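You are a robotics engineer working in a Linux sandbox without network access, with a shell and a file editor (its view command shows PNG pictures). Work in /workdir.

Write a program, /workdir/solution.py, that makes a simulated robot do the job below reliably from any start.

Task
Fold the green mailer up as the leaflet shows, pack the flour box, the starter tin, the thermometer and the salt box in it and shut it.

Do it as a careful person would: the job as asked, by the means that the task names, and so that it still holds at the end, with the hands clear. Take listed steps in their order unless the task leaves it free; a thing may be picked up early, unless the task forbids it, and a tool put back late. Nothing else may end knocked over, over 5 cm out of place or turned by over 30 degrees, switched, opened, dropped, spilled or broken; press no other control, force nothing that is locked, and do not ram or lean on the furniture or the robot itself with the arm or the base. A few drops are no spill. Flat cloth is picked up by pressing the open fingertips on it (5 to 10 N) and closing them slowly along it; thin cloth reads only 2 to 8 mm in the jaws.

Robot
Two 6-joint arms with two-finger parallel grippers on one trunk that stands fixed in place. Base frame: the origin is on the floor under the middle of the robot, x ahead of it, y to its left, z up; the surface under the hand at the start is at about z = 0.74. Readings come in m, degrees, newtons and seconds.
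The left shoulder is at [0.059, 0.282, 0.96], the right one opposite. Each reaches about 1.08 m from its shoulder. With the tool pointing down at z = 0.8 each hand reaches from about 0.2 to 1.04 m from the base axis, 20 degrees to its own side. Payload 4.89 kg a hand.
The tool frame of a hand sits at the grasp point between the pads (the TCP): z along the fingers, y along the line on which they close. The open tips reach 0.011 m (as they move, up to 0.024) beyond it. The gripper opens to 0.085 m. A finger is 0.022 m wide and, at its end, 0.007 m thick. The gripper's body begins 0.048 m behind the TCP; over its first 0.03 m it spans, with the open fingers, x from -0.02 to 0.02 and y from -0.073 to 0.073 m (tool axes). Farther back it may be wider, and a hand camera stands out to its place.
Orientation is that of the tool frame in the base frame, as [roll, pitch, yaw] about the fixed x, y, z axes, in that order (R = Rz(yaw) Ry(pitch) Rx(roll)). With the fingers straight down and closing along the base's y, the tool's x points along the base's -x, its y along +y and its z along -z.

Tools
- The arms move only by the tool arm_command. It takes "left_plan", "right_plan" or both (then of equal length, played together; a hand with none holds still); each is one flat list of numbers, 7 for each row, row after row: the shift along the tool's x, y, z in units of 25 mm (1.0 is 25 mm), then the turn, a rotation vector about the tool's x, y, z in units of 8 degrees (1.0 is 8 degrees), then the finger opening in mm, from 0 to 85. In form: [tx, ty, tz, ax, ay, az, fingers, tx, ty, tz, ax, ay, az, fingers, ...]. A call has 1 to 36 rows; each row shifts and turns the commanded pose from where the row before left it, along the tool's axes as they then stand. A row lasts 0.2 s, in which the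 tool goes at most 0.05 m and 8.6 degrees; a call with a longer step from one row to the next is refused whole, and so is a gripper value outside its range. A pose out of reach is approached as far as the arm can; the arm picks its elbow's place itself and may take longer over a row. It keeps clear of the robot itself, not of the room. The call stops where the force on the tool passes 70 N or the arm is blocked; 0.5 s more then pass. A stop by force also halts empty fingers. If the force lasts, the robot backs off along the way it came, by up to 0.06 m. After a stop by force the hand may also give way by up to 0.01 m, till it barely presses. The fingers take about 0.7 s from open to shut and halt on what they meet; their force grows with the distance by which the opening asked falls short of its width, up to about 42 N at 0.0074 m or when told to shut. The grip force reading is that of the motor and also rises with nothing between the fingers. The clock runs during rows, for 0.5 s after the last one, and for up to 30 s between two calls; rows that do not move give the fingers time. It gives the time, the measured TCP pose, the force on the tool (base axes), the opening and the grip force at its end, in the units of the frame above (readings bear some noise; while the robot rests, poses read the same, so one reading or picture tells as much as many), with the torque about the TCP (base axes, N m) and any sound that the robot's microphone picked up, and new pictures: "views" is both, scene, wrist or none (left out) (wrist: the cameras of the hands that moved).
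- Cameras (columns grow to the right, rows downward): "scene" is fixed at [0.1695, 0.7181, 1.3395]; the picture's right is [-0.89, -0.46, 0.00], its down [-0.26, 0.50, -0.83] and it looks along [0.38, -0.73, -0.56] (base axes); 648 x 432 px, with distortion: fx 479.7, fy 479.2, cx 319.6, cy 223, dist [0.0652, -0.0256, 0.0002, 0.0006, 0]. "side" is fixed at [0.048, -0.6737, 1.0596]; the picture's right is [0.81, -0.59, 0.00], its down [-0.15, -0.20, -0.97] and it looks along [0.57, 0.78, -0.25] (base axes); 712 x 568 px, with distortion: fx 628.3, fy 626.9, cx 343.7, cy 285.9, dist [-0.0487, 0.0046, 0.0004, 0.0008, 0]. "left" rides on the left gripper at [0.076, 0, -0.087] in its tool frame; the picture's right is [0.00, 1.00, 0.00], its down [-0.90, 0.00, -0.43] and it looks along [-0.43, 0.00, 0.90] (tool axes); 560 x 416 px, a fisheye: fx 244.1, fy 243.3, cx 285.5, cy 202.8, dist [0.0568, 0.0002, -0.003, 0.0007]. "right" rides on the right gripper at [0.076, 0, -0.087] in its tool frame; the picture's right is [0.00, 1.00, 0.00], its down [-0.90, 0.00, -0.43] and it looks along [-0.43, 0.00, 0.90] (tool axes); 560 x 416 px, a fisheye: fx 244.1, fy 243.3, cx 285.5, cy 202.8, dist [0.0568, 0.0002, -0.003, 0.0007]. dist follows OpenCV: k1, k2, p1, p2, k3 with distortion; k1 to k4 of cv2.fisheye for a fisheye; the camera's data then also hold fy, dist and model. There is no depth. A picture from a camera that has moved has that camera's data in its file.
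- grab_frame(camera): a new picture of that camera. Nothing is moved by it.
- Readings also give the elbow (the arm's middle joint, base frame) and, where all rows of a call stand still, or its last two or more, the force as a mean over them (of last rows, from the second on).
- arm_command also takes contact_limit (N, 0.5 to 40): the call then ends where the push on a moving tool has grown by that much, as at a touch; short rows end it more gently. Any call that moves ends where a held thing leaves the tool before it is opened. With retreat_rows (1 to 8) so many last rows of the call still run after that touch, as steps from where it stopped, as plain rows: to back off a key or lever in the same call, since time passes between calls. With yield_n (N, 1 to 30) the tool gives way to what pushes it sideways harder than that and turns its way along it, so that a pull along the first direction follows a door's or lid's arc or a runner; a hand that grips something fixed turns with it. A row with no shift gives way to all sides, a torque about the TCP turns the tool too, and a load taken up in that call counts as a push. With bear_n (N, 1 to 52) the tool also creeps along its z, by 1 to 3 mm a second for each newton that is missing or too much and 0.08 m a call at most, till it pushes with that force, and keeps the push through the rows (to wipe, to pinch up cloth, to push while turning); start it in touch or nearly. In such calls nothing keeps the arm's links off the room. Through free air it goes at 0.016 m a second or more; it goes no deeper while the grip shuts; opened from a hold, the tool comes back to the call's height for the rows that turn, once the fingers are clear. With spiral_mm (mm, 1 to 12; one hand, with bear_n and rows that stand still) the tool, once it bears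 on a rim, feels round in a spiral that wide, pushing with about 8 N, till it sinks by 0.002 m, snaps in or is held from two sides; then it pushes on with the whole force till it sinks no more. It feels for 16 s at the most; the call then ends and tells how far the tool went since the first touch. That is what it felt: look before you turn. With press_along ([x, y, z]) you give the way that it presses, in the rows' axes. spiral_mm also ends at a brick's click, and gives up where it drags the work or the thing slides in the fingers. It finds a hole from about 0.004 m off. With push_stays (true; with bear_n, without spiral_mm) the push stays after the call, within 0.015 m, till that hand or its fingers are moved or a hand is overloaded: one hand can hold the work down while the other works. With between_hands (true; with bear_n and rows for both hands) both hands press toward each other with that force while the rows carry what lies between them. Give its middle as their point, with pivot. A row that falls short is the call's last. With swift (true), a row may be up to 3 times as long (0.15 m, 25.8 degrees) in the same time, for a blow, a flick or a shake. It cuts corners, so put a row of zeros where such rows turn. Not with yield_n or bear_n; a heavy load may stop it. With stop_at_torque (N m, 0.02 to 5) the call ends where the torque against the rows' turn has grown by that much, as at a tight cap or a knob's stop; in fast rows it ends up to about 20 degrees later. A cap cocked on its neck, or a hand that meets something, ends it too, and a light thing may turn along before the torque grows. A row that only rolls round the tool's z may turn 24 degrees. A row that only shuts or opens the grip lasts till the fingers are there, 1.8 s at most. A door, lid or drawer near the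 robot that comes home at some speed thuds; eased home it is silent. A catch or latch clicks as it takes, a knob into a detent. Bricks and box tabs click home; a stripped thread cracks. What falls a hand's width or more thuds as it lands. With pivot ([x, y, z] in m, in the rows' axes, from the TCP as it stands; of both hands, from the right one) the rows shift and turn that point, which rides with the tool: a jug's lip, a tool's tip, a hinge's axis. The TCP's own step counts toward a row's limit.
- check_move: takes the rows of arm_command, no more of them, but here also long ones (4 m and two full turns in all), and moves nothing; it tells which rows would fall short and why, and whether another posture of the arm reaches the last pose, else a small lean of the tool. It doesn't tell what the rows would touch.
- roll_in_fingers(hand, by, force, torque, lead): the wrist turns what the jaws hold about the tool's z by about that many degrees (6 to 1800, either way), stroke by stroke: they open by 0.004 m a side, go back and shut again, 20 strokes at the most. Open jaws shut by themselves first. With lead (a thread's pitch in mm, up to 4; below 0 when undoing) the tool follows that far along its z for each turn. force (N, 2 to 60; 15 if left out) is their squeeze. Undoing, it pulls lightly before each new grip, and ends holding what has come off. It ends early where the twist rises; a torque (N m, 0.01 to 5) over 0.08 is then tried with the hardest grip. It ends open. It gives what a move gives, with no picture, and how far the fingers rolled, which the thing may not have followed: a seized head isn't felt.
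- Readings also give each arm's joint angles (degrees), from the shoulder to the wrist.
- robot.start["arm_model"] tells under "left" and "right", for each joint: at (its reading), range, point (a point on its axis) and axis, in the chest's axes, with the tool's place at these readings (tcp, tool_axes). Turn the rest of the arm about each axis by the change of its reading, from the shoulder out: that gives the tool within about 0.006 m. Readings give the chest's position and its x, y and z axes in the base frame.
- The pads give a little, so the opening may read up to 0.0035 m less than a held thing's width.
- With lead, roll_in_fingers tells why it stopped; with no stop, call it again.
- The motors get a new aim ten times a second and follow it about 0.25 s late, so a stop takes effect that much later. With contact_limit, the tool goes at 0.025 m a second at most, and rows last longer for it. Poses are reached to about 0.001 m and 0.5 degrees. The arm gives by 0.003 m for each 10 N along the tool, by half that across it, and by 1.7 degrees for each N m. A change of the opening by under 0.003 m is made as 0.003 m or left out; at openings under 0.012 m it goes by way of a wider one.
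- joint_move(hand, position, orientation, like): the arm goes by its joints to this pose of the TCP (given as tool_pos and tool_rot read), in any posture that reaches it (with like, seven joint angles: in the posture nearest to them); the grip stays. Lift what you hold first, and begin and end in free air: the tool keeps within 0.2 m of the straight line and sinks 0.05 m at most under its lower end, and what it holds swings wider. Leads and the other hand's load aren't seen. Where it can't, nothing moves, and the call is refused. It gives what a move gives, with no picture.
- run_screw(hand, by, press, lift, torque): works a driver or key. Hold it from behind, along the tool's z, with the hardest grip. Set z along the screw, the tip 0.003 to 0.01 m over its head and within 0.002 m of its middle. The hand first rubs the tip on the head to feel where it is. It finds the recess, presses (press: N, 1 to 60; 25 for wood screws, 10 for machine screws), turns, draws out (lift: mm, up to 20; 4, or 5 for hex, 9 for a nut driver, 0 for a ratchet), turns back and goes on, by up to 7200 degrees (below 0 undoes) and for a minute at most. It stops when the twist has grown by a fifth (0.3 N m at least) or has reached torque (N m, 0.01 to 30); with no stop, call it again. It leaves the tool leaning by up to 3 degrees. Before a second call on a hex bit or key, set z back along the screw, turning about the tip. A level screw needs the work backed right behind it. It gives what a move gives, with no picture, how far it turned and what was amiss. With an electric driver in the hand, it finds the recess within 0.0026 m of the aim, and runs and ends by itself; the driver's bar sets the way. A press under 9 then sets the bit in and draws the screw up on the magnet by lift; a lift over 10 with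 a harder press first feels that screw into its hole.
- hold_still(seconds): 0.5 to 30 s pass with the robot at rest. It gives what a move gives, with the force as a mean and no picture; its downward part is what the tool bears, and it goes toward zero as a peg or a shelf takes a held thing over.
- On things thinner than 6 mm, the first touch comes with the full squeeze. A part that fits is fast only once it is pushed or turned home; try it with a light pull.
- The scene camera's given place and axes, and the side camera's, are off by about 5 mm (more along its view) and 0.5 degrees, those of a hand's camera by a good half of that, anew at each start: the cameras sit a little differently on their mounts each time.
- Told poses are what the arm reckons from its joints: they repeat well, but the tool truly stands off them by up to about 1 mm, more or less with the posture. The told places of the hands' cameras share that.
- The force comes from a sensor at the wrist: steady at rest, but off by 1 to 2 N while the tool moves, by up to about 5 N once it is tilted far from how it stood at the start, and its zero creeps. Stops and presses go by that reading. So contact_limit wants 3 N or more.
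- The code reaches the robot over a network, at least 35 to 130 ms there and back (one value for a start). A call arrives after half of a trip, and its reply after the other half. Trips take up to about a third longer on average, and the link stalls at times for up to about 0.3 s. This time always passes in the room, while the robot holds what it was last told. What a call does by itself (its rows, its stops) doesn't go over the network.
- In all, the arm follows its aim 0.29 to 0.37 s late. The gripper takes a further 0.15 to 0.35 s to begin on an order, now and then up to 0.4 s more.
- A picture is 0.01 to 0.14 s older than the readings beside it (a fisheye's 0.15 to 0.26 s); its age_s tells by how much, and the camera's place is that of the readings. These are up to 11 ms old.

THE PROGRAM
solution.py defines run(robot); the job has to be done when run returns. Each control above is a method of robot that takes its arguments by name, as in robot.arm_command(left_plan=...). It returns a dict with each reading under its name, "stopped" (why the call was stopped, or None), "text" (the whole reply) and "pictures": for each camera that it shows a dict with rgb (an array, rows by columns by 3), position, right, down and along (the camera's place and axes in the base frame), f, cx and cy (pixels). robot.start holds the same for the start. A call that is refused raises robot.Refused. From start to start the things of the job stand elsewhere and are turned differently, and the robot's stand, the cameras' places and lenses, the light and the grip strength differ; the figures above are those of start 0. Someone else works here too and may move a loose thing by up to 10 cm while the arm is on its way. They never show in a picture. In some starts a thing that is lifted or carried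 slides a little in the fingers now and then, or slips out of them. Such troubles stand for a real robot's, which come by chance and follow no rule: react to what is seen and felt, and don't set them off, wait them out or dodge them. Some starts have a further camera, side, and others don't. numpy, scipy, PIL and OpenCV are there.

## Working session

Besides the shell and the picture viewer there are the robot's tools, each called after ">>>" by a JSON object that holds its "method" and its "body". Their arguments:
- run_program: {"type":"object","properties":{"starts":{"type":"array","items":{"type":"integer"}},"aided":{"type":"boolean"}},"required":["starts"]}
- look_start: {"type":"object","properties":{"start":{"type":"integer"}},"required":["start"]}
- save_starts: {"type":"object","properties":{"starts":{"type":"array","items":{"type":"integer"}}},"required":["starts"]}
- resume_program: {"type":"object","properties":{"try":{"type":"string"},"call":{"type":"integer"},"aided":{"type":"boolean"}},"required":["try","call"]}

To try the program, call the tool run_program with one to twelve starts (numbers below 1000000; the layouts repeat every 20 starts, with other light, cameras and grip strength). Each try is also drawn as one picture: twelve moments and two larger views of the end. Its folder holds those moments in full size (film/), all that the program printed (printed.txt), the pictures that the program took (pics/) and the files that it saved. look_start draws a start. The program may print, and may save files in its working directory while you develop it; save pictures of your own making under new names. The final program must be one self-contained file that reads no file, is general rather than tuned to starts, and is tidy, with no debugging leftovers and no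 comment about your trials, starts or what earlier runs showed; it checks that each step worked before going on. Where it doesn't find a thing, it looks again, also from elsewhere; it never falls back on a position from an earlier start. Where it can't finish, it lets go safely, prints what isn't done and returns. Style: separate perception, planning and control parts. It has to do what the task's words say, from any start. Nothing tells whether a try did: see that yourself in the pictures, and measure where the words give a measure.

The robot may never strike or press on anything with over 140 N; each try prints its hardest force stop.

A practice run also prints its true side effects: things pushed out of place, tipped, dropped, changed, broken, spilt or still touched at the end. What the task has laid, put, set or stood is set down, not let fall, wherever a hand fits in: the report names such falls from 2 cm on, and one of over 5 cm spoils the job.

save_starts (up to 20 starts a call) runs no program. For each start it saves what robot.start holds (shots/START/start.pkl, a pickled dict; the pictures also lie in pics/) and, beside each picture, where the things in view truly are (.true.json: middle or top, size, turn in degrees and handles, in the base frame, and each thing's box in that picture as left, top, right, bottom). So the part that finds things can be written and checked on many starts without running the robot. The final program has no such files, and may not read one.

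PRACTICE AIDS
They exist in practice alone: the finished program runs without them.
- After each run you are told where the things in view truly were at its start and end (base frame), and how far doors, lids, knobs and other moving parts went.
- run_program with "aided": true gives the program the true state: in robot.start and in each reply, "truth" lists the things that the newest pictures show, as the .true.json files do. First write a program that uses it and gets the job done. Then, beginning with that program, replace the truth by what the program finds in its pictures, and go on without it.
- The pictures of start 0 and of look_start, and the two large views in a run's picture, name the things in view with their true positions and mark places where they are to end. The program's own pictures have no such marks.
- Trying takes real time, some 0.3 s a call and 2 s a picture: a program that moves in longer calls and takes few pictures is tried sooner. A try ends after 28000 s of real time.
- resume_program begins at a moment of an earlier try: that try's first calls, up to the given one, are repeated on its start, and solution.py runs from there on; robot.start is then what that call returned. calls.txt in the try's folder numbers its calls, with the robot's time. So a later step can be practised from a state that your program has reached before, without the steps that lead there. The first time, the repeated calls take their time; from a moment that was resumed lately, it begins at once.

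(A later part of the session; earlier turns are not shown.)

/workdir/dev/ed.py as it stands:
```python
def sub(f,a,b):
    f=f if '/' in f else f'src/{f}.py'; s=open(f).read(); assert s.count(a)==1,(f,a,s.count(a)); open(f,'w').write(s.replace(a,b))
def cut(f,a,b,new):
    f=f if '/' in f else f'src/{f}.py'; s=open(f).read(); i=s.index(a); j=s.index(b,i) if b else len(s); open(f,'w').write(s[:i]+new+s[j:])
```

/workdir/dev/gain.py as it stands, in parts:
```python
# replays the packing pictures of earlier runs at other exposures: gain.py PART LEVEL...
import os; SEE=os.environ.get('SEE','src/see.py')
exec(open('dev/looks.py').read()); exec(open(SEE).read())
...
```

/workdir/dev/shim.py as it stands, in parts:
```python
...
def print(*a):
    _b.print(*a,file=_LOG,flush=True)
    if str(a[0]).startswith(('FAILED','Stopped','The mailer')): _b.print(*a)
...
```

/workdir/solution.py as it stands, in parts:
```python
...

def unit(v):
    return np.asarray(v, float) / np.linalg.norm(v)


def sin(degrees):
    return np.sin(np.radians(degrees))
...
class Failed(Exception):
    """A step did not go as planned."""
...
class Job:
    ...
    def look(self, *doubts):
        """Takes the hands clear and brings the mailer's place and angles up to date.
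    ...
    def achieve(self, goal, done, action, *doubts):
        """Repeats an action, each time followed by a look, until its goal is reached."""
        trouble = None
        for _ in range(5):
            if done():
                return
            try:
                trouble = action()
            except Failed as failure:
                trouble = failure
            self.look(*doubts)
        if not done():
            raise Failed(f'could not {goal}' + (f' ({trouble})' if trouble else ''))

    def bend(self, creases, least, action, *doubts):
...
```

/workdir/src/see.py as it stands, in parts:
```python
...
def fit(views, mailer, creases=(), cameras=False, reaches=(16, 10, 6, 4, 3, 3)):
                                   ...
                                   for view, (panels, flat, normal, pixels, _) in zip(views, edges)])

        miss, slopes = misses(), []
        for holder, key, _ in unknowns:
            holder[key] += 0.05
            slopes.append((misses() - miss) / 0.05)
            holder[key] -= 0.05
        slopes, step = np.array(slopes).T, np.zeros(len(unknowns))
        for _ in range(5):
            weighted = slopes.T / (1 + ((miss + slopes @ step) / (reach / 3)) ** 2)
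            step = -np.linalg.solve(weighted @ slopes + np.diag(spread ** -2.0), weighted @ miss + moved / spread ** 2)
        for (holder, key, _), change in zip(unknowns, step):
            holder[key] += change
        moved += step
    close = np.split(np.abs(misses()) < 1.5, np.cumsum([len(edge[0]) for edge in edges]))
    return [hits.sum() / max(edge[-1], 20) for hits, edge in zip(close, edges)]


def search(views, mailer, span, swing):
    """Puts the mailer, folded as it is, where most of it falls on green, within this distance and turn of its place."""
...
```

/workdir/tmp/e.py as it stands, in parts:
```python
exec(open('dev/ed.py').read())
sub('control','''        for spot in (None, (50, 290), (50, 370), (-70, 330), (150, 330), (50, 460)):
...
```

View /workdir/tmp/v.png

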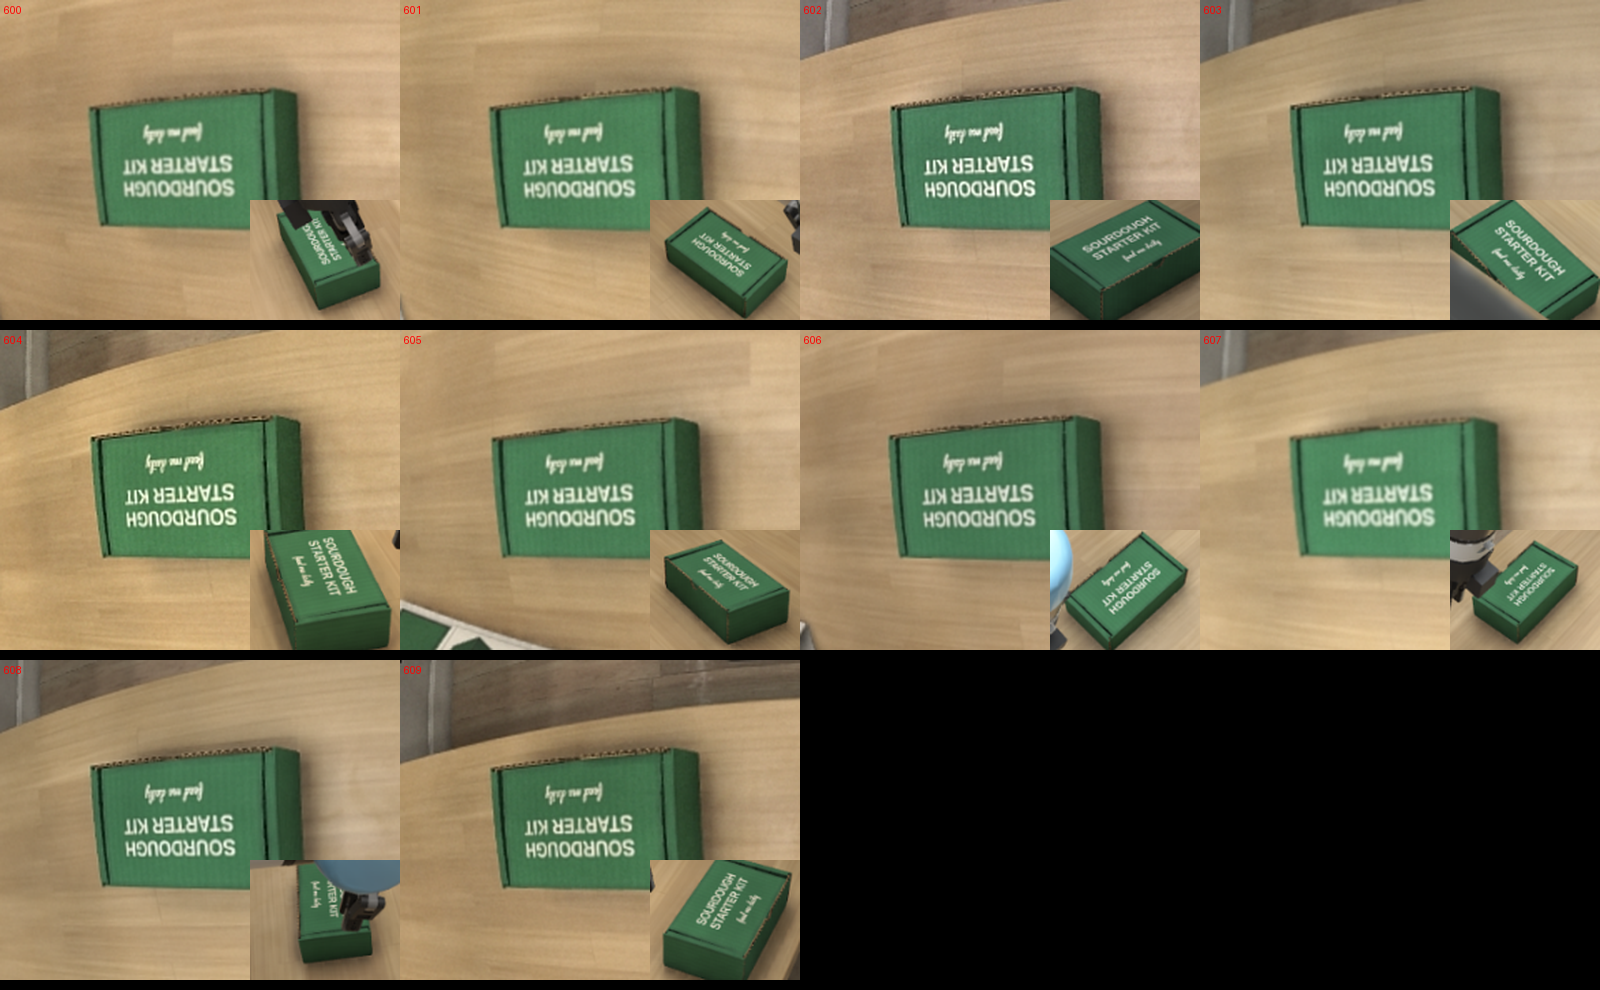

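```bash
cd /workdir && python3 - <<'E'
exec(open('dev/ed.py').read())
sub('geo','''def unit(v):
    return np.asarray(v, float) / np.linalg.norm(v)


''','')
s=open('src/see.py').read(); import re; open('src/see.py','w').write(re.sub(r'\btrial\b','guess',s))
sub('control','''        trouble = None
        for _ in range(5):
            if done():
                return
            try:
                trouble = action()
            except Failed as failure:
                trouble = failure
            self.look(*doubts)
        if not done():
            raise Failed(f'could not {goal}' + (f' ({trouble})' if trouble else ''))
''','''        for _ in range(5):
            if done():
                return
            try:
                action()
            except Failed as failure:
                print(f'Setback while trying to {goal}: {failure}.')
            self.look(*doubts)
        if not done():
            raise Failed(f'could not {goal}')
''')
E
./mk && diff -r src old/src_081; grep -n "unit(" solution.py; cp -r src old/src_083; cp solution.py old/solution_083.py
```

```text
diff -r src/control.py old/src_081/control.py
549a550
>         trouble = None
554c555
<                 action()
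---
>                 trouble = action()
556c557
<                 print(f'Setback while trying to {goal}: {failure}.')
---
>                 trouble = failure
559c560
<             raise Failed(f'could not {goal}')
---
>             raise Failed(f'could not {goal}' + (f' ({trouble})' if trouble else ''))
diff -r src/geo.py old/src_081/geo.py
26a27,30
> def unit(v):
>     return np.asarray(v, float) / np.linalg.norm(v)
> 
> 
diff -r src/see.py old/src_081/see.py
240,241c240,241
<     def refined(guess):
<         fit(views, guess, reaches=(16, 10, 6))
---
>     def refined(trial):
>         fit(views, trial, reaches=(16, 10, 6))
243,244c243,244
<             choose(views, guess, choices)
<         return np.mean(fit(views, guess, loose_creases(guess))), guess
---
>             choose(views, trial, choices)
>         return np.mean(fit(views, trial, loose_creases(trial))), trial
247,249c247,249
<         guess = copy.deepcopy(mailer)
<         search(views, guess, 130, 36)
<         return refined(guess)
---
>         trial = copy.deepcopy(mailer)
>         search(views, trial, 130, 36)
>         return refined(trial)
```

>>> {"method": "run_program", "body": {"starts": [610,611,612,613,614,615,616,617,618,619]}}

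```text
start 610: the program ran to its end; ended at 843 s after 416 calls; force stops 1, the hardest at 70 N; side effects: none; picture: runs/083_start610/film.png
truly, at the start (base frame, m): green mailer middle [0.537, -0.067, 0.741], turned -98.0 degrees; flour box middle [0.8, 0.175, 0.748], turned 128.0 degrees; green mailer inside top [0.541, -0.068, 0.743], turned -98.0 degrees; starter tin middle [0.605, 0.344, 0.749], turned -12.0 degrees; thermometer middle [0.689, -0.289, 0.748], turned -23.0 degrees; salt box middle [0.823, -0.267, 0.748], turned -43.0 degrees; letter o block middle [0.672, -0.465, 0.753], turned -170.0 degrees; green mailer left inner wall middle [0.562, 0.117, 0.741], turned to 0.0 degrees (shut 90.0, open 0.0); green mailer left wall top middle [0.558, 0.086, 0.741], turned to 0.0 degrees (shut 90.0, open 0.0); green mailer left outer wall middle [0.553, 0.054, 0.741], turned to -0.0 degrees (shut 90.0, open 0.0); letter h block middle [0.602, -0.475, 0.753], turned -87.0 degrees; green mailer left front ear middle [0.471, 0.056, 0.741], turned to -0.0 degrees (shut 90.0, open 0.0); green mailer right lid wing middle [0.686, -0.192, 0.741], turned to 0.0 degrees (shut 90.0, open 0.0); green mailer left back ear middle [0.633, 0.034, 0.741], turned to 0.0 degrees (shut 90.0, open 0.0); letter s block middle [0.537, -0.47, 0.753], turned -82.0 degrees; green mailer right back ear middle [0.602, -0.191, 0.741], turned to 0.0 degrees (shut 90.0, open 0.0)
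truly, at the end (base frame, m): green mailer middle [0.598, -0.008, 0.741], turned -91.0 degrees; flour box middle [0.595, 0.024, 0.751], turned 179.0 degrees; green mailer inside top [0.602, -0.008, 0.743], turned -91.0 degrees; starter tin middle [0.595, 0.028, 0.769], turned -11.0 degrees; thermometer middle [0.597, -0.04, 0.751], turned -1.0 degrees; salt box middle [0.598, -0.04, 0.768], turned -1.0 degrees; green mailer right wall top middle [0.597, -0.098, 0.799], turned to 93.0 degrees (shut 90.0, open 0.0); green mailer left wall top middle [0.6, 0.082, 0.799], turned to 93.9 degrees (shut 90.0, open 0.0); green mailer right outer wall middle [0.597, -0.102, 0.771], turned to 89.5 degrees (shut 90.0, open 0.0); green mailer right back ear middle [0.627, -0.099, 0.769], turned to 89.5 degrees (shut 90.0, open 0.0); green mailer right lid wing middle [0.599, -0.088, 0.777], turned to 96.1 degrees (shut 90.0, open 0.0); green mailer left outer wall middle [0.6, 0.085, 0.771], turned to 89.5 degrees (shut 90.0, open 0.0); green mailer left back ear middle [0.63, 0.081, 0.769], turned to 89.5 degrees (shut 90.0, open 0.0); green mailer right inner wall middle [0.597, -0.095, 0.771], turned to 86.3 degrees (shut 90.0, open 0.0); green mailer left lid wing middle [0.601, 0.071, 0.777], turned to 96.2 degrees (shut 90.0, open 0.0); green mailer left inner wall middle [0.6, 0.078, 0.771], turned to 85.3 degrees (shut 90.0, open 0.0)
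truly, parts that move: green mailer left inner wall turns from 90 (shut) to 0 (open) degrees: 0 at the start, 0 to 109.5 on the way, 85.3 at the end; green mailer left wall top turns from 90 (shut) to 0 (open) degrees: 0 at the start, -0.9 to 98.2 on the way, 93.9 at the end; green mailer left outer wall turns from 90 (shut) to 0 (open) degrees: -0 at the start, -0.1 to 89.9 on the way, 89.5 at the end; green mailer left front ear turns from 90 (shut) to 0 (open) degrees: -0 at the start, -69.3 to 145.8 on the way, 89.5 at the end; green mailer right lid wing turns from 90 (shut) to 0 (open) degrees: 0 at the start, 0 to 160.3 on the way, 96.1 at the end; green mailer left back ear turns from 90 (shut) to 0 (open) degrees: 0 at the start, -74.4 to 152.3 on the way, 89.5 at the end; green mailer right back ear turns from 90 (shut) to 0 (open) degrees: 0 at the start, -74.4 to 151.4 on the way, 89.5 at the end; green mailer right inner wall turns from 90 (shut) to 0 (open) degrees: 0 at the start, 0 to 109.5 on the way, 86.3 at the end
Setback while trying to fold the front: the arm was stopped: stopped in row 6 (right hand): the force on the tool passed its limit at 70 N (the readings are from after the stop); the commanded pose is now the measured one.
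The mailer is folded, packed and shut.

start 611: the program ran to its end; ended at 817 s after 386 calls; force stops 0; side effects: none; picture: runs/083_start611/film.png
truly, at the start (base frame, m): green mailer middle [0.54, 0.008, 0.741], turned -71.0 degrees; flour box middle [0.486, 0.313, 0.748], turned -147.0 degrees; green mailer inside top [0.543, 0.009, 0.743], turned -71.0 degrees; starter tin middle [0.385, 0.253, 0.749], turned -99.0 degrees; thermometer middle [0.487, -0.36, 0.748], turned 47.0 degrees; salt box middle [0.688, -0.338, 0.748], turned 123.0 degrees; warmer lid middle [0.687, 0.43, 0.755], turned -90.0 degrees; green mailer left lid wing middle [0.663, 0.159, 0.741], turned to 0.0 degrees (shut 90.0, open 0.0); green mailer right inner wall middle [0.599, -0.169, 0.741], turned to 0.0 degrees (shut 90.0, open 0.0); green mailer right wall top middle [0.589, -0.139, 0.741], turned to 0.0 degrees (shut 90.0, open 0.0); green mailer right outer wall middle [0.579, -0.108, 0.741], turned to -0.0 degrees (shut 90.0, open 0.0); green mailer right front ear middle [0.499, -0.126, 0.741], turned to -0.0 degrees (shut 90.0, open 0.0); rye starter jar middle [0.687, 0.54, 0.778], turned -90.0 degrees; green mailer left back ear middle [0.581, 0.142, 0.741], turned to 0.0 degrees (shut 90.0, open 0.0); green mailer right back ear middle [0.653, -0.074, 0.741], turned to 0.0 degrees (shut 90.0, open 0.0); green mailer tuck flap middle [0.769, 0.085, 0.741], turned to -0.0 degrees (shut 90.0, open 0.0)
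truly, at the end (base frame, m): green mailer middle [0.602, 0.006, 0.741], turned -91.0 degrees; flour box middle [0.602, 0.04, 0.751], turned 178.0 degrees; green mailer inside top [0.606, 0.006, 0.743], turned -91.0 degrees; starter tin middle [0.605, 0.044, 0.769], turned -100.0 degrees; thermometer middle [0.603, -0.026, 0.751], turned 89.0 degrees; salt box middle [0.601, -0.024, 0.768], turned 179.0 degrees; green mailer right wall top middle [0.6, -0.084, 0.799], turned to 93.5 degrees (shut 90.0, open 0.0); green mailer left wall top middle [0.603, 0.096, 0.799], turned to 92.9 degrees (shut 90.0, open 0.0); green mailer right outer wall middle [0.6, -0.087, 0.771], turned to 89.5 degrees (shut 90.0, open 0.0); green mailer left outer wall middle [0.604, 0.1, 0.771], turned to 89.5 degrees (shut 90.0, open 0.0); green mailer right back ear middle [0.63, -0.084, 0.769], turned to 89.5 degrees (shut 90.0, open 0.0); green mailer right lid wing middle [0.601, -0.073, 0.777], turned to 96.3 degrees (shut 90.0, open 0.0); green mailer left back ear middle [0.634, 0.096, 0.769], turned to 89.5 degrees (shut 90.0, open 0.0); green mailer left lid wing middle [0.605, 0.086, 0.777], turned to 96.9 degrees (shut 90.0, open 0.0); green mailer right inner wall middle [0.6, -0.08, 0.771], turned to 85.8 degrees (shut 90.0, open 0.0); green mailer left inner wall middle [0.603, 0.093, 0.771], turned to 86.4 degrees (shut 90.0, open 0.0)
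truly, parts that move: green mailer left lid wing turns from 90 (shut) to 0 (open) degrees: 0 at the start, 0 to 161.7 on the way, 96.9 at the end; green mailer right inner wall turns from 90 (shut) to 0 (open) degrees: 0 at the start, 0 to 109.5 on the way, 85.8 at the end; green mailer right wall top turns from 90 (shut) to 0 (open) degrees: 0 at the start, -0.9 to 98.7 on the way, 93.5 at the end; green mailer right outer wall turns from 90 (shut) to 0 (open) degrees: -0 at the start, -0.1 to 90 on the way, 89.5 at the end; green mailer right front ear turns from 90 (shut) to 0 (open) degrees: -0 at the start, -69.2 to 146.9 on the way, 89.5 at the end; green mailer left back ear turns from 90 (shut) to 0 (open) degrees: 0 at the start, -75.4 to 148.8 on the way, 89.5 at the end; green mailer right back ear turns from 90 (shut) to 0 (open) degrees: 0 at the start, -75.4 to 152.2 on the way, 89.5 at the end; green mailer tuck flap turns from 90 (shut) to 0 (open) degrees: -0 at the start, -0 to 100.2 on the way, 88 at the end
The mailer is folded, packed and shut.

start 612: the program ran to its end; ended at 807 s after 403 calls; force stops 1, the hardest at 70 N; side effects: none; picture: runs/083_start612/film.png
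truly, at the start (base frame, m): green mailer middle [0.458, 0.007, 0.741], turned -94.0 degrees; flour box middle [0.681, 0.211, 0.748], turned -172.0 degrees; green mailer inside top [0.462, 0.007, 0.743], turned -94.0 degrees; starter tin middle [0.499, 0.291, 0.749], turned 22.0 degrees; thermometer middle [0.448, -0.337, 0.748], turned -156.0 degrees; salt box middle [0.708, -0.146, 0.748], turned -160.0 degrees; warmer lid middle [0.687, 0.48, 0.755], turned -90.0 degrees; letter o block middle [0.572, -0.465, 0.753], turned -170.0 degrees; letter h block middle [0.502, -0.475, 0.753], turned -87.0 degrees; green mailer left lid wing middle [0.63, 0.098, 0.741], turned to 0.0 degrees (shut 90.0, open 0.0); rye starter jar middle [0.687, 0.59, 0.778], turned -90.0 degrees; green mailer left inner wall middle [0.472, 0.193, 0.741], turned to 0.0 degrees (shut 90.0, open 0.0); green mailer left back ear middle [0.548, 0.114, 0.741], turned to 0.0 degrees (shut 90.0, open 0.0); green mailer right lid wing middle [0.615, -0.108, 0.741], turned to 0.0 degrees (shut 90.0, open 0.0); letter s block middle [0.437, -0.47, 0.753], turned -82.0 degrees; top frame middle [0.542, 0.535, 0.744], turned -90.0 degrees
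truly, at the end (base frame, m): green mailer middle [0.554, 0.027, 0.741], turned -91.0 degrees; flour box middle [0.555, 0.06, 0.751], turned 180.0 degrees; green mailer inside top [0.558, 0.027, 0.743], turned -91.0 degrees; starter tin middle [0.555, 0.064, 0.769], turned 24.0 degrees; thermometer middle [0.556, -0.006, 0.751], turned 179.0 degrees; salt box middle [0.554, -0.007, 0.768], turned 179.0 degrees; green mailer left wall top middle [0.555, 0.117, 0.799], turned to 93.8 degrees (shut 90.0, open 0.0); green mailer right wall top middle [0.553, -0.063, 0.799], turned to 92.9 degrees (shut 90.0, open 0.0); green mailer left outer wall middle [0.555, 0.12, 0.771], turned to 89.5 degrees (shut 90.0, open 0.0); green mailer right outer wall middle [0.553, -0.067, 0.771], turned to 89.5 degrees (shut 90.0, open 0.0); green mailer right lid wing middle [0.554, -0.054, 0.777], turned to 94.1 degrees (shut 90.0, open 0.0); green mailer left back ear middle [0.585, 0.117, 0.769], turned to 89.5 degrees (shut 90.0, open 0.0); green mailer right back ear middle [0.583, -0.064, 0.769], turned to 89.5 degrees (shut 90.0, open 0.0); green mailer left lid wing middle [0.556, 0.106, 0.777], turned to 96.7 degrees (shut 90.0, open 0.0); green mailer left inner wall middle [0.555, 0.113, 0.771], turned to 85.5 degrees (shut 90.0, open 0.0); green mailer right inner wall middle [0.553, -0.06, 0.771], turned to 86.4 degrees (shut 90.0, open 0.0)
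truly, parts that move: green mailer left lid wing turns from 90 (shut) to 0 (open) degrees: 0 at the start, 0 to 162 on the way, 96.7 at the end; green mailer left inner wall turns from 90 (shut) to 0 (open) degrees: 0 at the start, 0 to 109.1 on the way, 85.5 at the end; green mailer left back ear turns from 90 (shut) to 0 (open) degrees: 0 at the start, -74.3 to 152.9 on the way, 89.5 at the end; green mailer right lid wing turns from 90 (shut) to 0 (open) degrees: 0 at the start, 0 to 159.6 on the way, 94.1 at the end; green mailer right inner wall turns from 90 (shut) to 0 (open) degrees: 0 at the start, 0 to 110.1 on the way, 86.4 at the end; green mailer left wall top turns from 90 (shut) to 0 (open) degrees: 0 at the start, -0.9 to 99.2 on the way, 93.8 at the end; green mailer right wall top turns from 90 (shut) to 0 (open) degrees: 0 at the start, 0 to 98.3 on the way, 92.9 at the end; green mailer left outer wall turns from 90 (shut) to 0 (open) degrees: -0 at the start, -0.1 to 90.3 on the way, 89.5 at the end
Setback while trying to fold the front: the arm was stopped: stopped in row 6 (right hand): the force on the tool passed its limit at 70 N (the readings are from after the stop); the commanded pose is now the measured one.
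The mailer is folded, packed and shut.

start 613: the program ran to its end; ended at 822 s after 387 calls; force stops 0; side effects: none; picture: runs/083_start613/film.png
truly, at the start (base frame, m): green mailer middle [0.477, 0.023, 0.741], turned -91.0 degrees; flour box middle [0.673, 0.245, 0.748], turned -170.0 degrees; green mailer inside top [0.481, 0.022, 0.743], turned -91.0 degrees; starter tin middle [0.379, 0.282, 0.749], turned 147.0 degrees; thermometer middle [0.525, -0.288, 0.748], turned 8.0 degrees; salt box middle [0.377, -0.371, 0.748], turned 166.0 degrees; green mailer right inner wall middle [0.474, -0.164, 0.741], turned to 0.0 degrees (shut 90.0, open 0.0); green mailer left back ear middle [0.56, 0.135, 0.741], turned to 0.0 degrees (shut 90.0, open 0.0); green mailer left lid wing middle [0.643, 0.123, 0.741], turned to 0.0 degrees (shut 90.0, open 0.0); green mailer right back ear middle [0.557, -0.092, 0.741], turned to 0.0 degrees (shut 90.0, open 0.0); green mailer right wall top middle [0.474, -0.132, 0.741], turned to 0.0 degrees (shut 90.0, open 0.0); green mailer left inner wall middle [0.48, 0.209, 0.741], turned to 0.0 degrees (shut 90.0, open 0.0); green mailer left wall top middle [0.479, 0.177, 0.741], turned to 0.0 degrees (shut 90.0, open 0.0); green mailer right lid wing middle [0.64, -0.083, 0.741], turned to 0.0 degrees (shut 90.0, open 0.0); green mailer left outer wall middle [0.479, 0.145, 0.741], turned to -0.0 degrees (shut 90.0, open 0.0); green mailer right outer wall middle [0.475, -0.1, 0.741], turned to -0.0 degrees (shut 90.0, open 0.0)
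truly, at the end (base frame, m): green mailer middle [0.597, -0.009, 0.741], turned -85.0 degrees; flour box middle [0.594, 0.025, 0.751], turned -174.0 degrees; green mailer inside top [0.601, -0.009, 0.743], turned -85.0 degrees; starter tin middle [0.594, 0.028, 0.769], turned 148.0 degrees; thermometer middle [0.597, -0.041, 0.751], turned 6.0 degrees; salt box middle [0.597, -0.041, 0.768], turned -174.0 degrees; green mailer right wall top middle [0.605, -0.099, 0.799], turned to 92.4 degrees (shut 90.0, open 0.0); green mailer left wall top middle [0.589, 0.081, 0.799], turned to 93.6 degrees (shut 90.0, open 0.0); green mailer right outer wall middle [0.605, -0.102, 0.771], turned to 89.5 degrees (shut 90.0, open 0.0); green mailer left outer wall middle [0.588, 0.084, 0.771], turned to 89.5 degrees (shut 90.0, open 0.0); green mailer right back ear middle [0.635, -0.096, 0.769], turned to 89.5 degrees (shut 90.0, open 0.0); green mailer right lid wing middle [0.605, -0.088, 0.776], turned to 95.5 degrees (shut 90.0, open 0.0); green mailer left lid wing middle [0.591, 0.071, 0.776], turned to 94.9 degrees (shut 90.0, open 0.0); green mailer left back ear middle [0.619, 0.084, 0.769], turned to 89.5 degrees (shut 90.0, open 0.0); green mailer right inner wall middle [0.605, -0.095, 0.771], turned to 86.9 degrees (shut 90.0, open 0.0); green mailer left inner wall middle [0.589, 0.077, 0.771], turned to 85.7 degrees (shut 90.0, open 0.0)
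truly, parts that move: green mailer right inner wall turns from 90 (shut) to 0 (open) degrees: 0 at the start, 0 to 110.9 on the way, 86.9 at the end; green mailer left back ear turns from 90 (shut) to 0 (open) degrees: 0 at the start, -75 to 157.1 on the way, 89.5 at the end; green mailer left lid wing turns from 90 (shut) to 0 (open) degrees: 0 at the start, 0 to 160.4 on the way, 94.9 at the end; green mailer right back ear turns from 90 (shut) to 0 (open) degrees: 0 at the start, -75 to 146 on the way, 89.5 at the end; green mailer right wall top turns from 90 (shut) to 0 (open) degrees: 0 at the start, 0 to 98.5 on the way, 92.4 at the end; green mailer left inner wall turns from 90 (shut) to 0 (open) degrees: 0 at the start, 0 to 102.3 on the way, 85.7 at the end; green mailer left wall top turns from 90 (shut) to 0 (open) degrees: 0 at the start, -0.9 to 98.9 on the way, 93.6 at the end; green mailer right lid wing turns from 90 (shut) to 0 (open) degrees: 0 at the start, 0 to 159.4 on the way, 95.5 at the end
The mailer is folded, packed and shut.

start 614: the program ran to its end; ended at 857 s after 411 calls; force stops 0; side effects: none; picture: runs/083_start614/film.png
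truly, at the start (base frame, m): green mailer middle [0.577, 0.071, 0.741], turned -100.0 degrees; flour box middle [0.543, 0.403, 0.748], turned -5.0 degrees; green mailer inside top [0.581, 0.071, 0.743], turned -100.0 degrees; starter tin middle [0.758, 0.244, 0.749], turned -105.0 degrees; thermometer middle [0.555, -0.292, 0.748], turned -66.0 degrees; salt box middle [0.713, -0.162, 0.748], turned -177.0 degrees; green mailer left inner wall middle [0.61, 0.255, 0.741], turned to 0.0 degrees (shut 90.0, open 0.0); green mailer left wall top middle [0.604, 0.224, 0.741], turned to 0.0 degrees (shut 90.0, open 0.0); green mailer left front ear middle [0.517, 0.197, 0.741], turned to -0.0 degrees (shut 90.0, open 0.0); green mailer left outer wall middle [0.599, 0.192, 0.741], turned to -0.0 degrees (shut 90.0, open 0.0); post cap middle [0.517, 0.504, 0.746], turned -90.0 degrees; green mailer right inner wall middle [0.545, -0.112, 0.741], turned to 0.0 degrees (shut 90.0, open 0.0); green mailer left back ear middle [0.678, 0.169, 0.741], turned to 0.0 degrees (shut 90.0, open 0.0); green mailer right wall top middle [0.55, -0.081, 0.741], turned to 0.0 degrees (shut 90.0, open 0.0); green mailer right outer wall middle [0.556, -0.049, 0.741], turned to -0.0 degrees (shut 90.0, open 0.0); post cap middle [0.517, 0.556, 0.746], turned -90.0 degrees
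truly, at the end (base frame, m): green mailer middle [0.577, 0.035, 0.741], turned -89.0 degrees; flour box middle [0.578, 0.069, 0.751], turned 1.0 degrees; green mailer inside top [0.581, 0.036, 0.743], turned -89.0 degrees; starter tin middle [0.577, 0.072, 0.769], turned -106.0 degrees; thermometer middle [0.576, 0.004, 0.751], turned -89.0 degrees; salt box middle [0.575, 0.003, 0.768], turned -179.0 degrees; green mailer right wall top middle [0.578, -0.055, 0.799], turned to 93.0 degrees (shut 90.0, open 0.0); green mailer left wall top middle [0.576, 0.126, 0.799], turned to 93.2 degrees (shut 90.0, open 0.0); green mailer right outer wall middle [0.578, -0.058, 0.771], turned to 89.5 degrees (shut 90.0, open 0.0); green mailer right back ear middle [0.608, -0.054, 0.769], turned to 89.5 degrees (shut 90.0, open 0.0); green mailer left outer wall middle [0.576, 0.129, 0.771], turned to 89.5 degrees (shut 90.0, open 0.0); green mailer right lid wing middle [0.579, -0.045, 0.776], turned to 95.1 degrees (shut 90.0, open 0.0); green mailer left back ear middle [0.606, 0.126, 0.769], turned to 89.5 degrees (shut 90.0, open 0.0); green mailer right inner wall middle [0.578, -0.051, 0.771], turned to 86.3 degrees (shut 90.0, open 0.0); green mailer left lid wing middle [0.577, 0.115, 0.777], turned to 97.2 degrees (shut 90.0, open 0.0); green mailer left inner wall middle [0.576, 0.122, 0.771], turned to 86.1 degrees (shut 90.0, open 0.0)
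truly, parts that move: green mailer left inner wall turns from 90 (shut) to 0 (open) degrees: 0 at the start, 0 to 108.8 on the way, 86.1 at the end; green mailer left wall top turns from 90 (shut) to 0 (open) degrees: 0 at the start, -0.8 to 98.7 on the way, 93.2 at the end; green mailer left front ear turns from 90 (shut) to 0 (open) degrees: -0 at the start, -68.3 to 145.6 on the way, 89.5 at the end; green mailer left outer wall turns from 90 (shut) to 0 (open) degrees: -0 at the start, -0 to 89.8 on the way, 89.5 at the end; green mailer right inner wall turns from 90 (shut) to 0 (open) degrees: 0 at the start, 0 to 109.5 on the way, 86.3 at the end; green mailer left back ear turns from 90 (shut) to 0 (open) degrees: 0 at the start, -74.2 to 154.3 on the way, 89.5 at the end; green mailer right wall top turns from 90 (shut) to 0 (open) degrees: 0 at the start, 0 to 98.3 on the way, 93 at the end; green mailer right outer wall turns from 90 (shut) to 0 (open) degrees: -0 at the start, -0 to 89.9 on the way, 89.5 at the end
Setback while trying to pack the salt box: the salt box stands too close to the mailer.
The mailer is folded, packed and shut.

start 615: the program ran to its end; ended at 841 s after 405 calls; force stops 0; side effects: none; picture: runs/083_start615/film.png
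truly, at the start (base frame, m): green mailer middle [0.578, 0.039, 0.741], turned -119.0 degrees; flour box middle [0.715, 0.319, 0.748], turned -179.0 degrees; green mailer inside top [0.582, 0.037, 0.743], turned -119.0 degrees; starter tin middle [0.466, 0.387, 0.749], turned -177.0 degrees; thermometer middle [0.464, -0.288, 0.748], turned 98.0 degrees; salt box middle [0.623, -0.24, 0.748], turned 56.0 degrees; green mailer right lid wing middle [0.673, -0.131, 0.741], turned to 0.0 degrees (shut 90.0, open 0.0); green mailer right back ear middle [0.595, -0.1, 0.741], turned to 0.0 degrees (shut 90.0, open 0.0); green mailer left inner wall middle [0.669, 0.202, 0.741], turned to 0.0 degrees (shut 90.0, open 0.0); green mailer tuck flap middle [0.791, -0.078, 0.741], turned to -0.0 degrees (shut 90.0, open 0.0); green mailer lid middle [0.723, -0.041, 0.741], turned to -0.0 degrees (shut 90.0, open 0.0); green mailer left wall top middle [0.653, 0.174, 0.741], turned to 0.0 degrees (shut 90.0, open 0.0); green mailer left front ear middle [0.562, 0.178, 0.741], turned to -0.0 degrees (shut 90.0, open 0.0); letter o block middle [0.622, -0.415, 0.753], turned -170.0 degrees; warmer lid middle [0.737, 0.53, 0.755], turned -90.0 degrees; green mailer left outer wall middle [0.638, 0.146, 0.741], turned to -0.0 degrees (shut 90.0, open 0.0)
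truly, at the end (base frame, m): green mailer middle [0.602, 0.034, 0.741], turned -93.0 degrees; flour box middle [0.603, 0.068, 0.751], turned 177.0 degrees; green mailer inside top [0.606, 0.034, 0.743], turned -93.0 degrees; starter tin middle [0.603, 0.072, 0.769], turned -177.0 degrees; thermometer middle [0.601, 0.002, 0.751], turned 87.0 degrees; salt box middle [0.599, 0.0, 0.768], turned -2.0 degrees; green mailer right wall top middle [0.598, -0.056, 0.799], turned to 93.1 degrees (shut 90.0, open 0.0); green mailer left wall top middle [0.606, 0.124, 0.799], turned to 93.7 degrees (shut 90.0, open 0.0); green mailer right outer wall middle [0.598, -0.059, 0.771], turned to 89.5 degrees (shut 90.0, open 0.0); green mailer right lid wing middle [0.6, -0.046, 0.776], turned to 94.7 degrees (shut 90.0, open 0.0); green mailer right back ear middle [0.628, -0.057, 0.769], turned to 89.5 degrees (shut 90.0, open 0.0); green mailer right inner wall middle [0.598, -0.052, 0.771], turned to 86.2 degrees (shut 90.0, open 0.0); green mailer left outer wall middle [0.606, 0.128, 0.771], turned to 89.5 degrees (shut 90.0, open 0.0); green mailer left back ear middle [0.636, 0.123, 0.769], turned to 89.5 degrees (shut 90.0, open 0.0); green mailer left lid wing middle [0.607, 0.114, 0.776], turned to 95.4 degrees (shut 90.0, open 0.0); green mailer left inner wall middle [0.606, 0.12, 0.771], turned to 85.6 degrees (shut 90.0, open 0.0)
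truly, parts that move: green mailer right lid wing turns from 90 (shut) to 0 (open) degrees: 0 at the start, 0 to 159.5 on the way, 94.7 at the end; green mailer right back ear turns from 90 (shut) to 0 (open) degrees: 0 at the start, -75.3 to 151.9 on the way, 89.5 at the end; green mailer left inner wall turns from 90 (shut) to 0 (open) degrees: 0 at the start, 0 to 110.2 on the way, 85.6 at the end; green mailer tuck flap turns from 90 (shut) to 0 (open) degrees: -0 at the start, -0 to 100 on the way, 88 at the end; green mailer lid turns from 90 (shut) to 0 (open) degrees: -0 at the start, -4.4 to 91.5 on the way, 91.5 at the end; green mailer left wall top turns from 90 (shut) to 0 (open) degrees: 0 at the start, -0.9 to 98.1 on the way, 93.7 at the end; green mailer left front ear turns from 90 (shut) to 0 (open) degrees: -0 at the start, -70.4 to 145.5 on the way, 89.5 at the end; green mailer left outer wall turns from 90 (shut) to 0 (open) degrees: -0 at the start, -0 to 90 on the way, 89.5 at the end
Setback while trying to pack the thermometer: the thermometer is not in the jaws.
The mailer is folded, packed and shut.

start 616: the program ran to its end; ended at 817 s after 401 calls; force stops 0; side effects: none; picture: runs/083_start616/film.png
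truly, at the start (base frame, m): green mailer middle [0.692, -0.007, 0.741], turned -121.0 degrees; flour box middle [0.653, 0.217, 0.748], turned -10.0 degrees; green mailer inside top [0.696, -0.009, 0.743], turned -121.0 degrees; starter tin middle [0.57, 0.33, 0.749], turned 137.0 degrees; thermometer middle [0.606, -0.296, 0.748], turned 50.0 degrees; salt box middle [0.783, -0.337, 0.748], turned -45.0 degrees; green mailer right inner wall middle [0.597, -0.167, 0.741], turned to 0.0 degrees (shut 90.0, open 0.0); green mailer right wall top middle [0.614, -0.14, 0.741], turned to 0.0 degrees (shut 90.0, open 0.0); green mailer right outer wall middle [0.63, -0.112, 0.741], turned to -0.0 degrees (shut 90.0, open 0.0); green mailer right front ear middle [0.564, -0.063, 0.741], turned to -0.0 degrees (shut 90.0, open 0.0); green mailer right back ear middle [0.705, -0.146, 0.741], turned to 0.0 degrees (shut 90.0, open 0.0); post cap middle [0.567, 0.404, 0.746], turned -90.0 degrees; green mailer left front ear middle [0.68, 0.133, 0.741], turned to -0.0 degrees (shut 90.0, open 0.0); green mailer front wall middle [0.621, 0.035, 0.741], turned to 0.0 degrees (shut 90.0, open 0.0); green mailer right lid wing middle [0.782, -0.179, 0.741], turned to 0.0 degrees (shut 90.0, open 0.0); post cap middle [0.567, 0.456, 0.746], turned -90.0 degrees
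truly, at the end (base frame, m): green mailer middle [0.619, -0.004, 0.741], turned -89.0 degrees; flour box middle [0.622, 0.031, 0.751], turned 1.0 degrees; green mailer inside top [0.623, -0.003, 0.743], turned -89.0 degrees; starter tin middle [0.62, 0.034, 0.769], turned 146.0 degrees; thermometer middle [0.621, -0.035, 0.751], turned 91.0 degrees; salt box middle [0.619, -0.035, 0.768], turned 1.0 degrees; green mailer right wall top middle [0.62, -0.094, 0.799], turned to 92.9 degrees (shut 90.0, open 0.0); green mailer left wall top middle [0.619, 0.087, 0.799], turned to 93.4 degrees (shut 90.0, open 0.0); green mailer right outer wall middle [0.62, -0.097, 0.771], turned to 89.5 degrees (shut 90.0, open 0.0); green mailer left outer wall middle [0.619, 0.09, 0.771], turned to 89.5 degrees (shut 90.0, open 0.0); green mailer right lid wing middle [0.622, -0.083, 0.777], turned to 95.6 degrees (shut 90.0, open 0.0); green mailer right back ear middle [0.651, -0.093, 0.769], turned to 89.5 degrees (shut 90.0, open 0.0); green mailer left back ear middle [0.649, 0.087, 0.769], turned to 89.5 degrees (shut 90.0, open 0.0); green mailer left lid wing middle [0.62, 0.076, 0.777], turned to 96.2 degrees (shut 90.0, open 0.0); green mailer right inner wall middle [0.62, -0.09, 0.771], turned to 86.4 degrees (shut 90.0, open 0.0); green mailer left inner wall middle [0.619, 0.083, 0.771], turned to 85.9 degrees (shut 90.0, open 0.0)
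truly, parts that move: green mailer right inner wall turns from 90 (shut) to 0 (open) degrees: 0 at the start, 0 to 109.4 on the way, 86.4 at the end; green mailer right wall top turns from 90 (shut) to 0 (open) degrees: 0 at the start, 0 to 98.4 on the way, 92.9 at the end; green mailer right outer wall turns from 90 (shut) to 0 (open) degrees: -0 at the start, -0 to 89.9 on the way, 89.5 at the end; green mailer right front ear turns from 90 (shut) to 0 (open) degrees: -0 at the start, -65.8 to 151.5 on the way, 89.5 at the end; green mailer right back ear turns from 90 (shut) to 0 (open) degrees: 0 at the start, -73.8 to 147.2 on the way, 89.5 at the end; green mailer left front ear turns from 90 (shut) to 0 (open) degrees: -0 at the start, -65.8 to 144.8 on the way, 89.5 at the end; green mailer front wall turns from 90 (shut) to 0 (open) degrees: 0 at the start, 0 to 158.7 on the way, 89.6 at the end; green mailer right lid wing turns from 90 (shut) to 0 (open) degrees: 0 at the start, 0 to 159.6 on the way, 95.6 at the end
The mailer is folded, packed and shut.

start 617: the program ran to its end; ended at 824 s after 386 calls; force stops 0; side effects: none; picture: runs/083_start617/film.png
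truly, at the start (base frame, m): green mailer middle [0.584, -0.083, 0.741], turned -56.0 degrees; flour box middle [0.76, 0.234, 0.748], turned 91.0 degrees; green mailer inside top [0.588, -0.081, 0.743], turned -56.0 degrees; starter tin middle [0.545, 0.413, 0.749], turned -149.0 degrees; thermometer middle [0.519, -0.391, 0.748], turned 59.0 degrees; salt box middle [0.799, -0.161, 0.748], turned -126.0 degrees; letter o block middle [0.622, -0.465, 0.753], turned -170.0 degrees; green mailer right inner wall middle [0.689, -0.238, 0.741], turned to 0.0 degrees (shut 90.0, open 0.0); letter h block middle [0.552, -0.475, 0.753], turned -87.0 degrees; green mailer right wall top middle [0.671, -0.212, 0.741], turned to 0.0 degrees (shut 90.0, open 0.0); green mailer right front ear middle [0.58, -0.223, 0.741], turned to -0.0 degrees (shut 90.0, open 0.0); green mailer right outer wall middle [0.653, -0.185, 0.741], turned to -0.0 degrees (shut 90.0, open 0.0); letter s block middle [0.487, -0.47, 0.753], turned -82.0 degrees; letter r block middle [0.537, -0.59, 0.753], turned 84.0 degrees; green mailer right back ear middle [0.716, -0.132, 0.741], turned to 0.0 degrees (shut 90.0, open 0.0); letter u block middle [0.482, -0.535, 0.753], turned -100.0 degrees
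truly, at the end (base frame, m): green mailer middle [0.607, -0.003, 0.741], turned -91.0 degrees; flour box middle [0.608, 0.033, 0.751], turned 178.0 degrees; green mailer inside top [0.611, -0.003, 0.743], turned -91.0 degrees; starter tin middle [0.607, 0.036, 0.769], turned -152.0 degrees; thermometer middle [0.606, -0.032, 0.751], turned 89.0 degrees; salt box middle [0.604, -0.032, 0.768], turned 179.0 degrees; green mailer left wall top middle [0.609, 0.087, 0.799], turned to 93.2 degrees (shut 90.0, open 0.0); green mailer right wall top middle [0.605, -0.093, 0.799], turned to 93.3 degrees (shut 90.0, open 0.0); green mailer left outer wall middle [0.609, 0.091, 0.771], turned to 89.5 degrees (shut 90.0, open 0.0); green mailer right outer wall middle [0.604, -0.096, 0.771], turned to 89.5 degrees (shut 90.0, open 0.0); green mailer left back ear middle [0.639, 0.086, 0.769], turned to 89.5 degrees (shut 90.0, open 0.0); green mailer left lid wing middle [0.61, 0.077, 0.776], turned to 94.5 degrees (shut 90.0, open 0.0); green mailer right back ear middle [0.635, -0.094, 0.769], turned to 89.5 degrees (shut 90.0, open 0.0); green mailer right lid wing middle [0.606, -0.082, 0.777], turned to 97.4 degrees (shut 90.0, open 0.0); green mailer left inner wall middle [0.609, 0.083, 0.771], turned to 86.1 degrees (shut 90.0, open 0.0); green mailer right inner wall middle [0.605, -0.089, 0.771], turned to 86.0 degrees (shut 90.0, open 0.0)
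truly, parts that move: green mailer right inner wall turns from 90 (shut) to 0 (open) degrees: 0 at the start, 0 to 109.5 on the way, 86 at the end; green mailer right wall top turns from 90 (shut) to 0 (open) degrees: 0 at the start, -0.8 to 98.7 on the way, 93.3 at the end; green mailer right front ear turns from 90 (shut) to 0 (open) degrees: -0 at the start, -71.5 to 147.5 on the way, 89.5 at the end; green mailer right outer wall turns from 90 (shut) to 0 (open) degrees: -0 at the start, -0 to 90.4 on the way, 89.5 at the end; green mailer right back ear turns from 90 (shut) to 0 (open) degrees: 0 at the start, -74.3 to 152.3 on the way, 89.5 at the end; green mailer left inner wall turns from 90 (shut) to 0 (open) degrees: 0 at the start, 0 to 110.2 on the way, 86.1 at the end; green mailer left wall top turns from 90 (shut) to 0 (open) degrees: 0 at the start, 0 to 98.1 on the way, 93.2 at the end; green mailer left outer wall turns from 90 (shut) to 0 (open) degrees: -0 at the start, -0 to 89.9 on the way, 89.5 at the end
The mailer is folded, packed and shut.

start 618: the program ran to its end; ended at 1064 s after 767 calls; force stops 0; side effects: none; picture: runs/083_start618/film.png
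truly, at the start (base frame, m): green mailer middle [0.577, -0.027, 0.741], turned -48.0 degrees; flour box middle [0.762, 0.298, 0.748], turned -152.0 degrees; green mailer inside top [0.58, -0.024, 0.743], turned -48.0 degrees; starter tin middle [0.528, 0.289, 0.749], turned 89.0 degrees; thermometer middle [0.701, -0.29, 0.748], turned 23.0 degrees; salt box middle [0.502, -0.243, 0.748], turned 154.0 degrees; green mailer left lid wing middle [0.631, 0.16, 0.741], turned to 0.0 degrees (shut 90.0, open 0.0); green mailer tuck flap middle [0.758, 0.135, 0.741], turned to -0.0 degrees (shut 90.0, open 0.0); green mailer lid middle [0.7, 0.083, 0.741], turned to -0.0 degrees (shut 90.0, open 0.0); warmer lid middle [0.787, 0.48, 0.755], turned -90.0 degrees; green mailer left back ear middle [0.562, 0.112, 0.741], turned to 0.0 degrees (shut 90.0, open 0.0); green mailer right front ear middle [0.592, -0.166, 0.741], turned to -0.0 degrees (shut 90.0, open 0.0); green mailer right inner wall middle [0.702, -0.166, 0.741], turned to 0.0 degrees (shut 90.0, open 0.0); post cap middle [0.517, 0.454, 0.746], turned -90.0 degrees; green mailer back wall middle [0.639, 0.029, 0.741], turned to -0.0 degrees (shut 90.0, open 0.0); green mailer right wall top middle [0.681, -0.142, 0.741], turned to 0.0 degrees (shut 90.0, open 0.0)
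truly, at the end (base frame, m): green mailer middle [0.593, -0.007, 0.741], turned -91.0 degrees; flour box middle [0.592, 0.027, 0.751], turned 179.0 degrees; green mailer inside top [0.597, -0.007, 0.743], turned -91.0 degrees; starter tin middle [0.591, 0.03, 0.769], turned 89.0 degrees; thermometer middle [0.701, -0.29, 0.748], turned 23.0 degrees; salt box middle [0.502, -0.243, 0.748], turned 154.0 degrees; green mailer left lid wing middle [0.649, 0.095, 0.853], turned to 1.2 degrees (shut 90.0, open 0.0); green mailer right lid wing middle [0.646, -0.111, 0.853], turned to 0.0 degrees (shut 90.0, open 0.0); green mailer tuck flap middle [0.647, -0.008, 0.93], turned to 1.1 degrees (shut 90.0, open 0.0); green mailer left wall top middle [0.595, 0.083, 0.799], turned to 93.8 degrees (shut 90.0, open 0.0); green mailer right wall top middle [0.592, -0.098, 0.799], turned to 90.6 degrees (shut 90.0, open 0.0); green mailer left outer wall middle [0.595, 0.086, 0.771], turned to 89.5 degrees (shut 90.0, open 0.0); green mailer left back ear middle [0.625, 0.082, 0.769], turned to 89.5 degrees (shut 90.0, open 0.0); green mailer right outer wall middle [0.592, -0.101, 0.771], turned to 89.5 degrees (shut 90.0, open 0.0); green mailer right back ear middle [0.622, -0.098, 0.769], turned to 89.5 degrees (shut 90.0, open 0.0); green mailer left inner wall middle [0.595, 0.079, 0.771], turned to 85.4 degrees (shut 90.0, open 0.0)
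truly, parts that move: green mailer left lid wing turns from 90 (shut) to 0 (open) degrees: 0 at the start, 0 to 4.8 on the way, 1.2 at the end; green mailer tuck flap turns from 90 (shut) to 0 (open) degrees: -0 at the start, -0 to 1.5 on the way, 1.1 at the end; green mailer lid turns from 90 (shut) to 0 (open) degrees: -0 at the start, -0 to 6.7 on the way, 0.9 at the end; green mailer left back ear turns from 90 (shut) to 0 (open) degrees: 0 at the start, -75.5 to 148.3 on the way, 89.5 at the end; green mailer right front ear turns from 90 (shut) to 0 (open) degrees: -0 at the start, -70 to 148 on the way, 89.5 at the end; green mailer right inner wall turns from 90 (shut) to 0 (open) degrees: 0 at the start, 0 to 109.4 on the way, 88.7 at the end; green mailer back wall turns from 90 (shut) to 0 (open) degrees: -0 at the start, -0 to 161.5 on the way, 89.4 at the end; green mailer right wall top turns from 90 (shut) to 0 (open) degrees: 0 at the start, -0.9 to 98.5 on the way, 90.6 at the end
Setback while trying to pack the thermometer: the thermometer is not to be seen within reach.
Setback while trying to pack the thermometer: the thermometer is not to be seen within reach.
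Setback while trying to pack the thermometer: the thermometer is not to be seen within reach.
Setback while trying to pack the thermometer: the thermometer is not to be seen within reach.
Setback while trying to pack the thermometer: the thermometer is not to be seen within reach.
Stopped: could not pack the thermometer. Not done: pack it, shut it.

start 619: the program ran to its end; ended at 813 s after 398 calls; force stops 0; side effects: none; picture: runs/083_start619/film.png
truly, at the start (base frame, m): green mailer middle [0.503, 0.104, 0.741], turned -102.0 degrees; flour box middle [0.435, 0.333, 0.748], turned 108.0 degrees; green mailer inside top [0.507, 0.103, 0.743], turned -102.0 degrees; starter tin middle [0.75, 0.279, 0.749], turned 108.0 degrees; thermometer middle [0.598, -0.178, 0.748], turned 80.0 degrees; salt box middle [0.52, -0.199, 0.748], turned -40.0 degrees; green mailer left inner wall middle [0.542, 0.287, 0.741], turned to 0.0 degrees (shut 90.0, open 0.0); green mailer left wall top middle [0.535, 0.256, 0.741], turned to 0.0 degrees (shut 90.0, open 0.0); green mailer left outer wall middle [0.529, 0.224, 0.741], turned to -0.0 degrees (shut 90.0, open 0.0); green mailer left back ear middle [0.607, 0.199, 0.741], turned to 0.0 degrees (shut 90.0, open 0.0); green mailer right inner wall middle [0.465, -0.078, 0.741], turned to 0.0 degrees (shut 90.0, open 0.0); green mailer right back ear middle [0.56, -0.024, 0.741], turned to 0.0 degrees (shut 90.0, open 0.0); green mailer right wall top middle [0.471, -0.047, 0.741], turned to 0.0 degrees (shut 90.0, open 0.0); green mailer left front ear middle [0.447, 0.232, 0.741], turned to -0.0 degrees (shut 90.0, open 0.0); green mailer right outer wall middle [0.478, -0.016, 0.741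], turned to -0.0 degrees (shut 90.0, open 0.0); green mailer right lid wing middle [0.643, -0.031, 0.741], turned to 0.0 degrees (shut 90.0, open 0.0)
truly, at the end (base frame, m): green mailer middle [0.6, 0.004, 0.741], turned -91.0 degrees; flour box middle [0.6, 0.038, 0.751], turned 178.0 degrees; green mailer inside top [0.604, 0.004, 0.743], turned -91.0 degrees; starter tin middle [0.601, 0.043, 0.769], turned 109.0 degrees; thermometer middle [0.604, -0.028, 0.751], turned 89.0 degrees; salt box middle [0.602, -0.028, 0.768], turned -1.0 degrees; green mailer right wall top middle [0.599, -0.086, 0.799], turned to 91.4 degrees (shut 90.0, open 0.0); green mailer left wall top middle [0.601, 0.094, 0.799], turned to 93.3 degrees (shut 90.0, open 0.0); green mailer right outer wall middle [0.599, -0.09, 0.771], turned to 89.5 degrees (shut 90.0, open 0.0); green mailer right lid wing middle [0.601, -0.076, 0.777], turned to 95.8 degrees (shut 90.0, open 0.0); green mailer right back ear middle [0.629, -0.087, 0.769], turned to 89.5 degrees (shut 90.0, open 0.0); green mailer left outer wall middle [0.601, 0.097, 0.771], turned to 89.5 degrees (shut 90.0, open 0.0); green mailer left back ear middle [0.632, 0.094, 0.769], turned to 89.5 degrees (shut 90.0, open 0.0); green mailer left lid wing middle [0.603, 0.084, 0.777], turned to 95.3 degrees (shut 90.0, open 0.0); green mailer right inner wall middle [0.599, -0.082, 0.771], turned to 87.9 degrees (shut 90.0, open 0.0); green mailer left inner wall middle [0.601, 0.09, 0.771], turned to 86.0 degrees (shut 90.0, open 0.0)
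truly, parts that move: green mailer left inner wall turns from 90 (shut) to 0 (open) degrees: 0 at the start, 0 to 109.3 on the way, 86 at the end; green mailer left wall top turns from 90 (shut) to 0 (open) degrees: 0 at the start, -0.8 to 98.1 on the way, 93.3 at the end; green mailer left outer wall turns from 90 (shut) to 0 (open) degrees: -0 at the start, -0.1 to 89.9 on the way, 89.5 at the end; green mailer left back ear turns from 90 (shut) to 0 (open) degrees: 0 at the start, -74.8 to 150.5 on the way, 89.5 at the end; green mailer right inner wall turns from 90 (shut) to 0 (open) degrees: 0 at the start, 0 to 109.2 on the way, 87.9 at the end; green mailer right back ear turns from 90 (shut) to 0 (open) degrees: 0 at the start, -74.8 to 150.5 on the way, 89.5 at the end; green mailer right wall top turns from 90 (shut) to 0 (open) degrees: 0 at the start, 0 to 99.3 on the way, 91.4 at the end; green mailer left front ear turns from 90 (shut) to 0 (open) degrees: -0 at the start, -68.1 to 146.9 on the way, 89.5 at the end
The mailer is folded, packed and shut.
```

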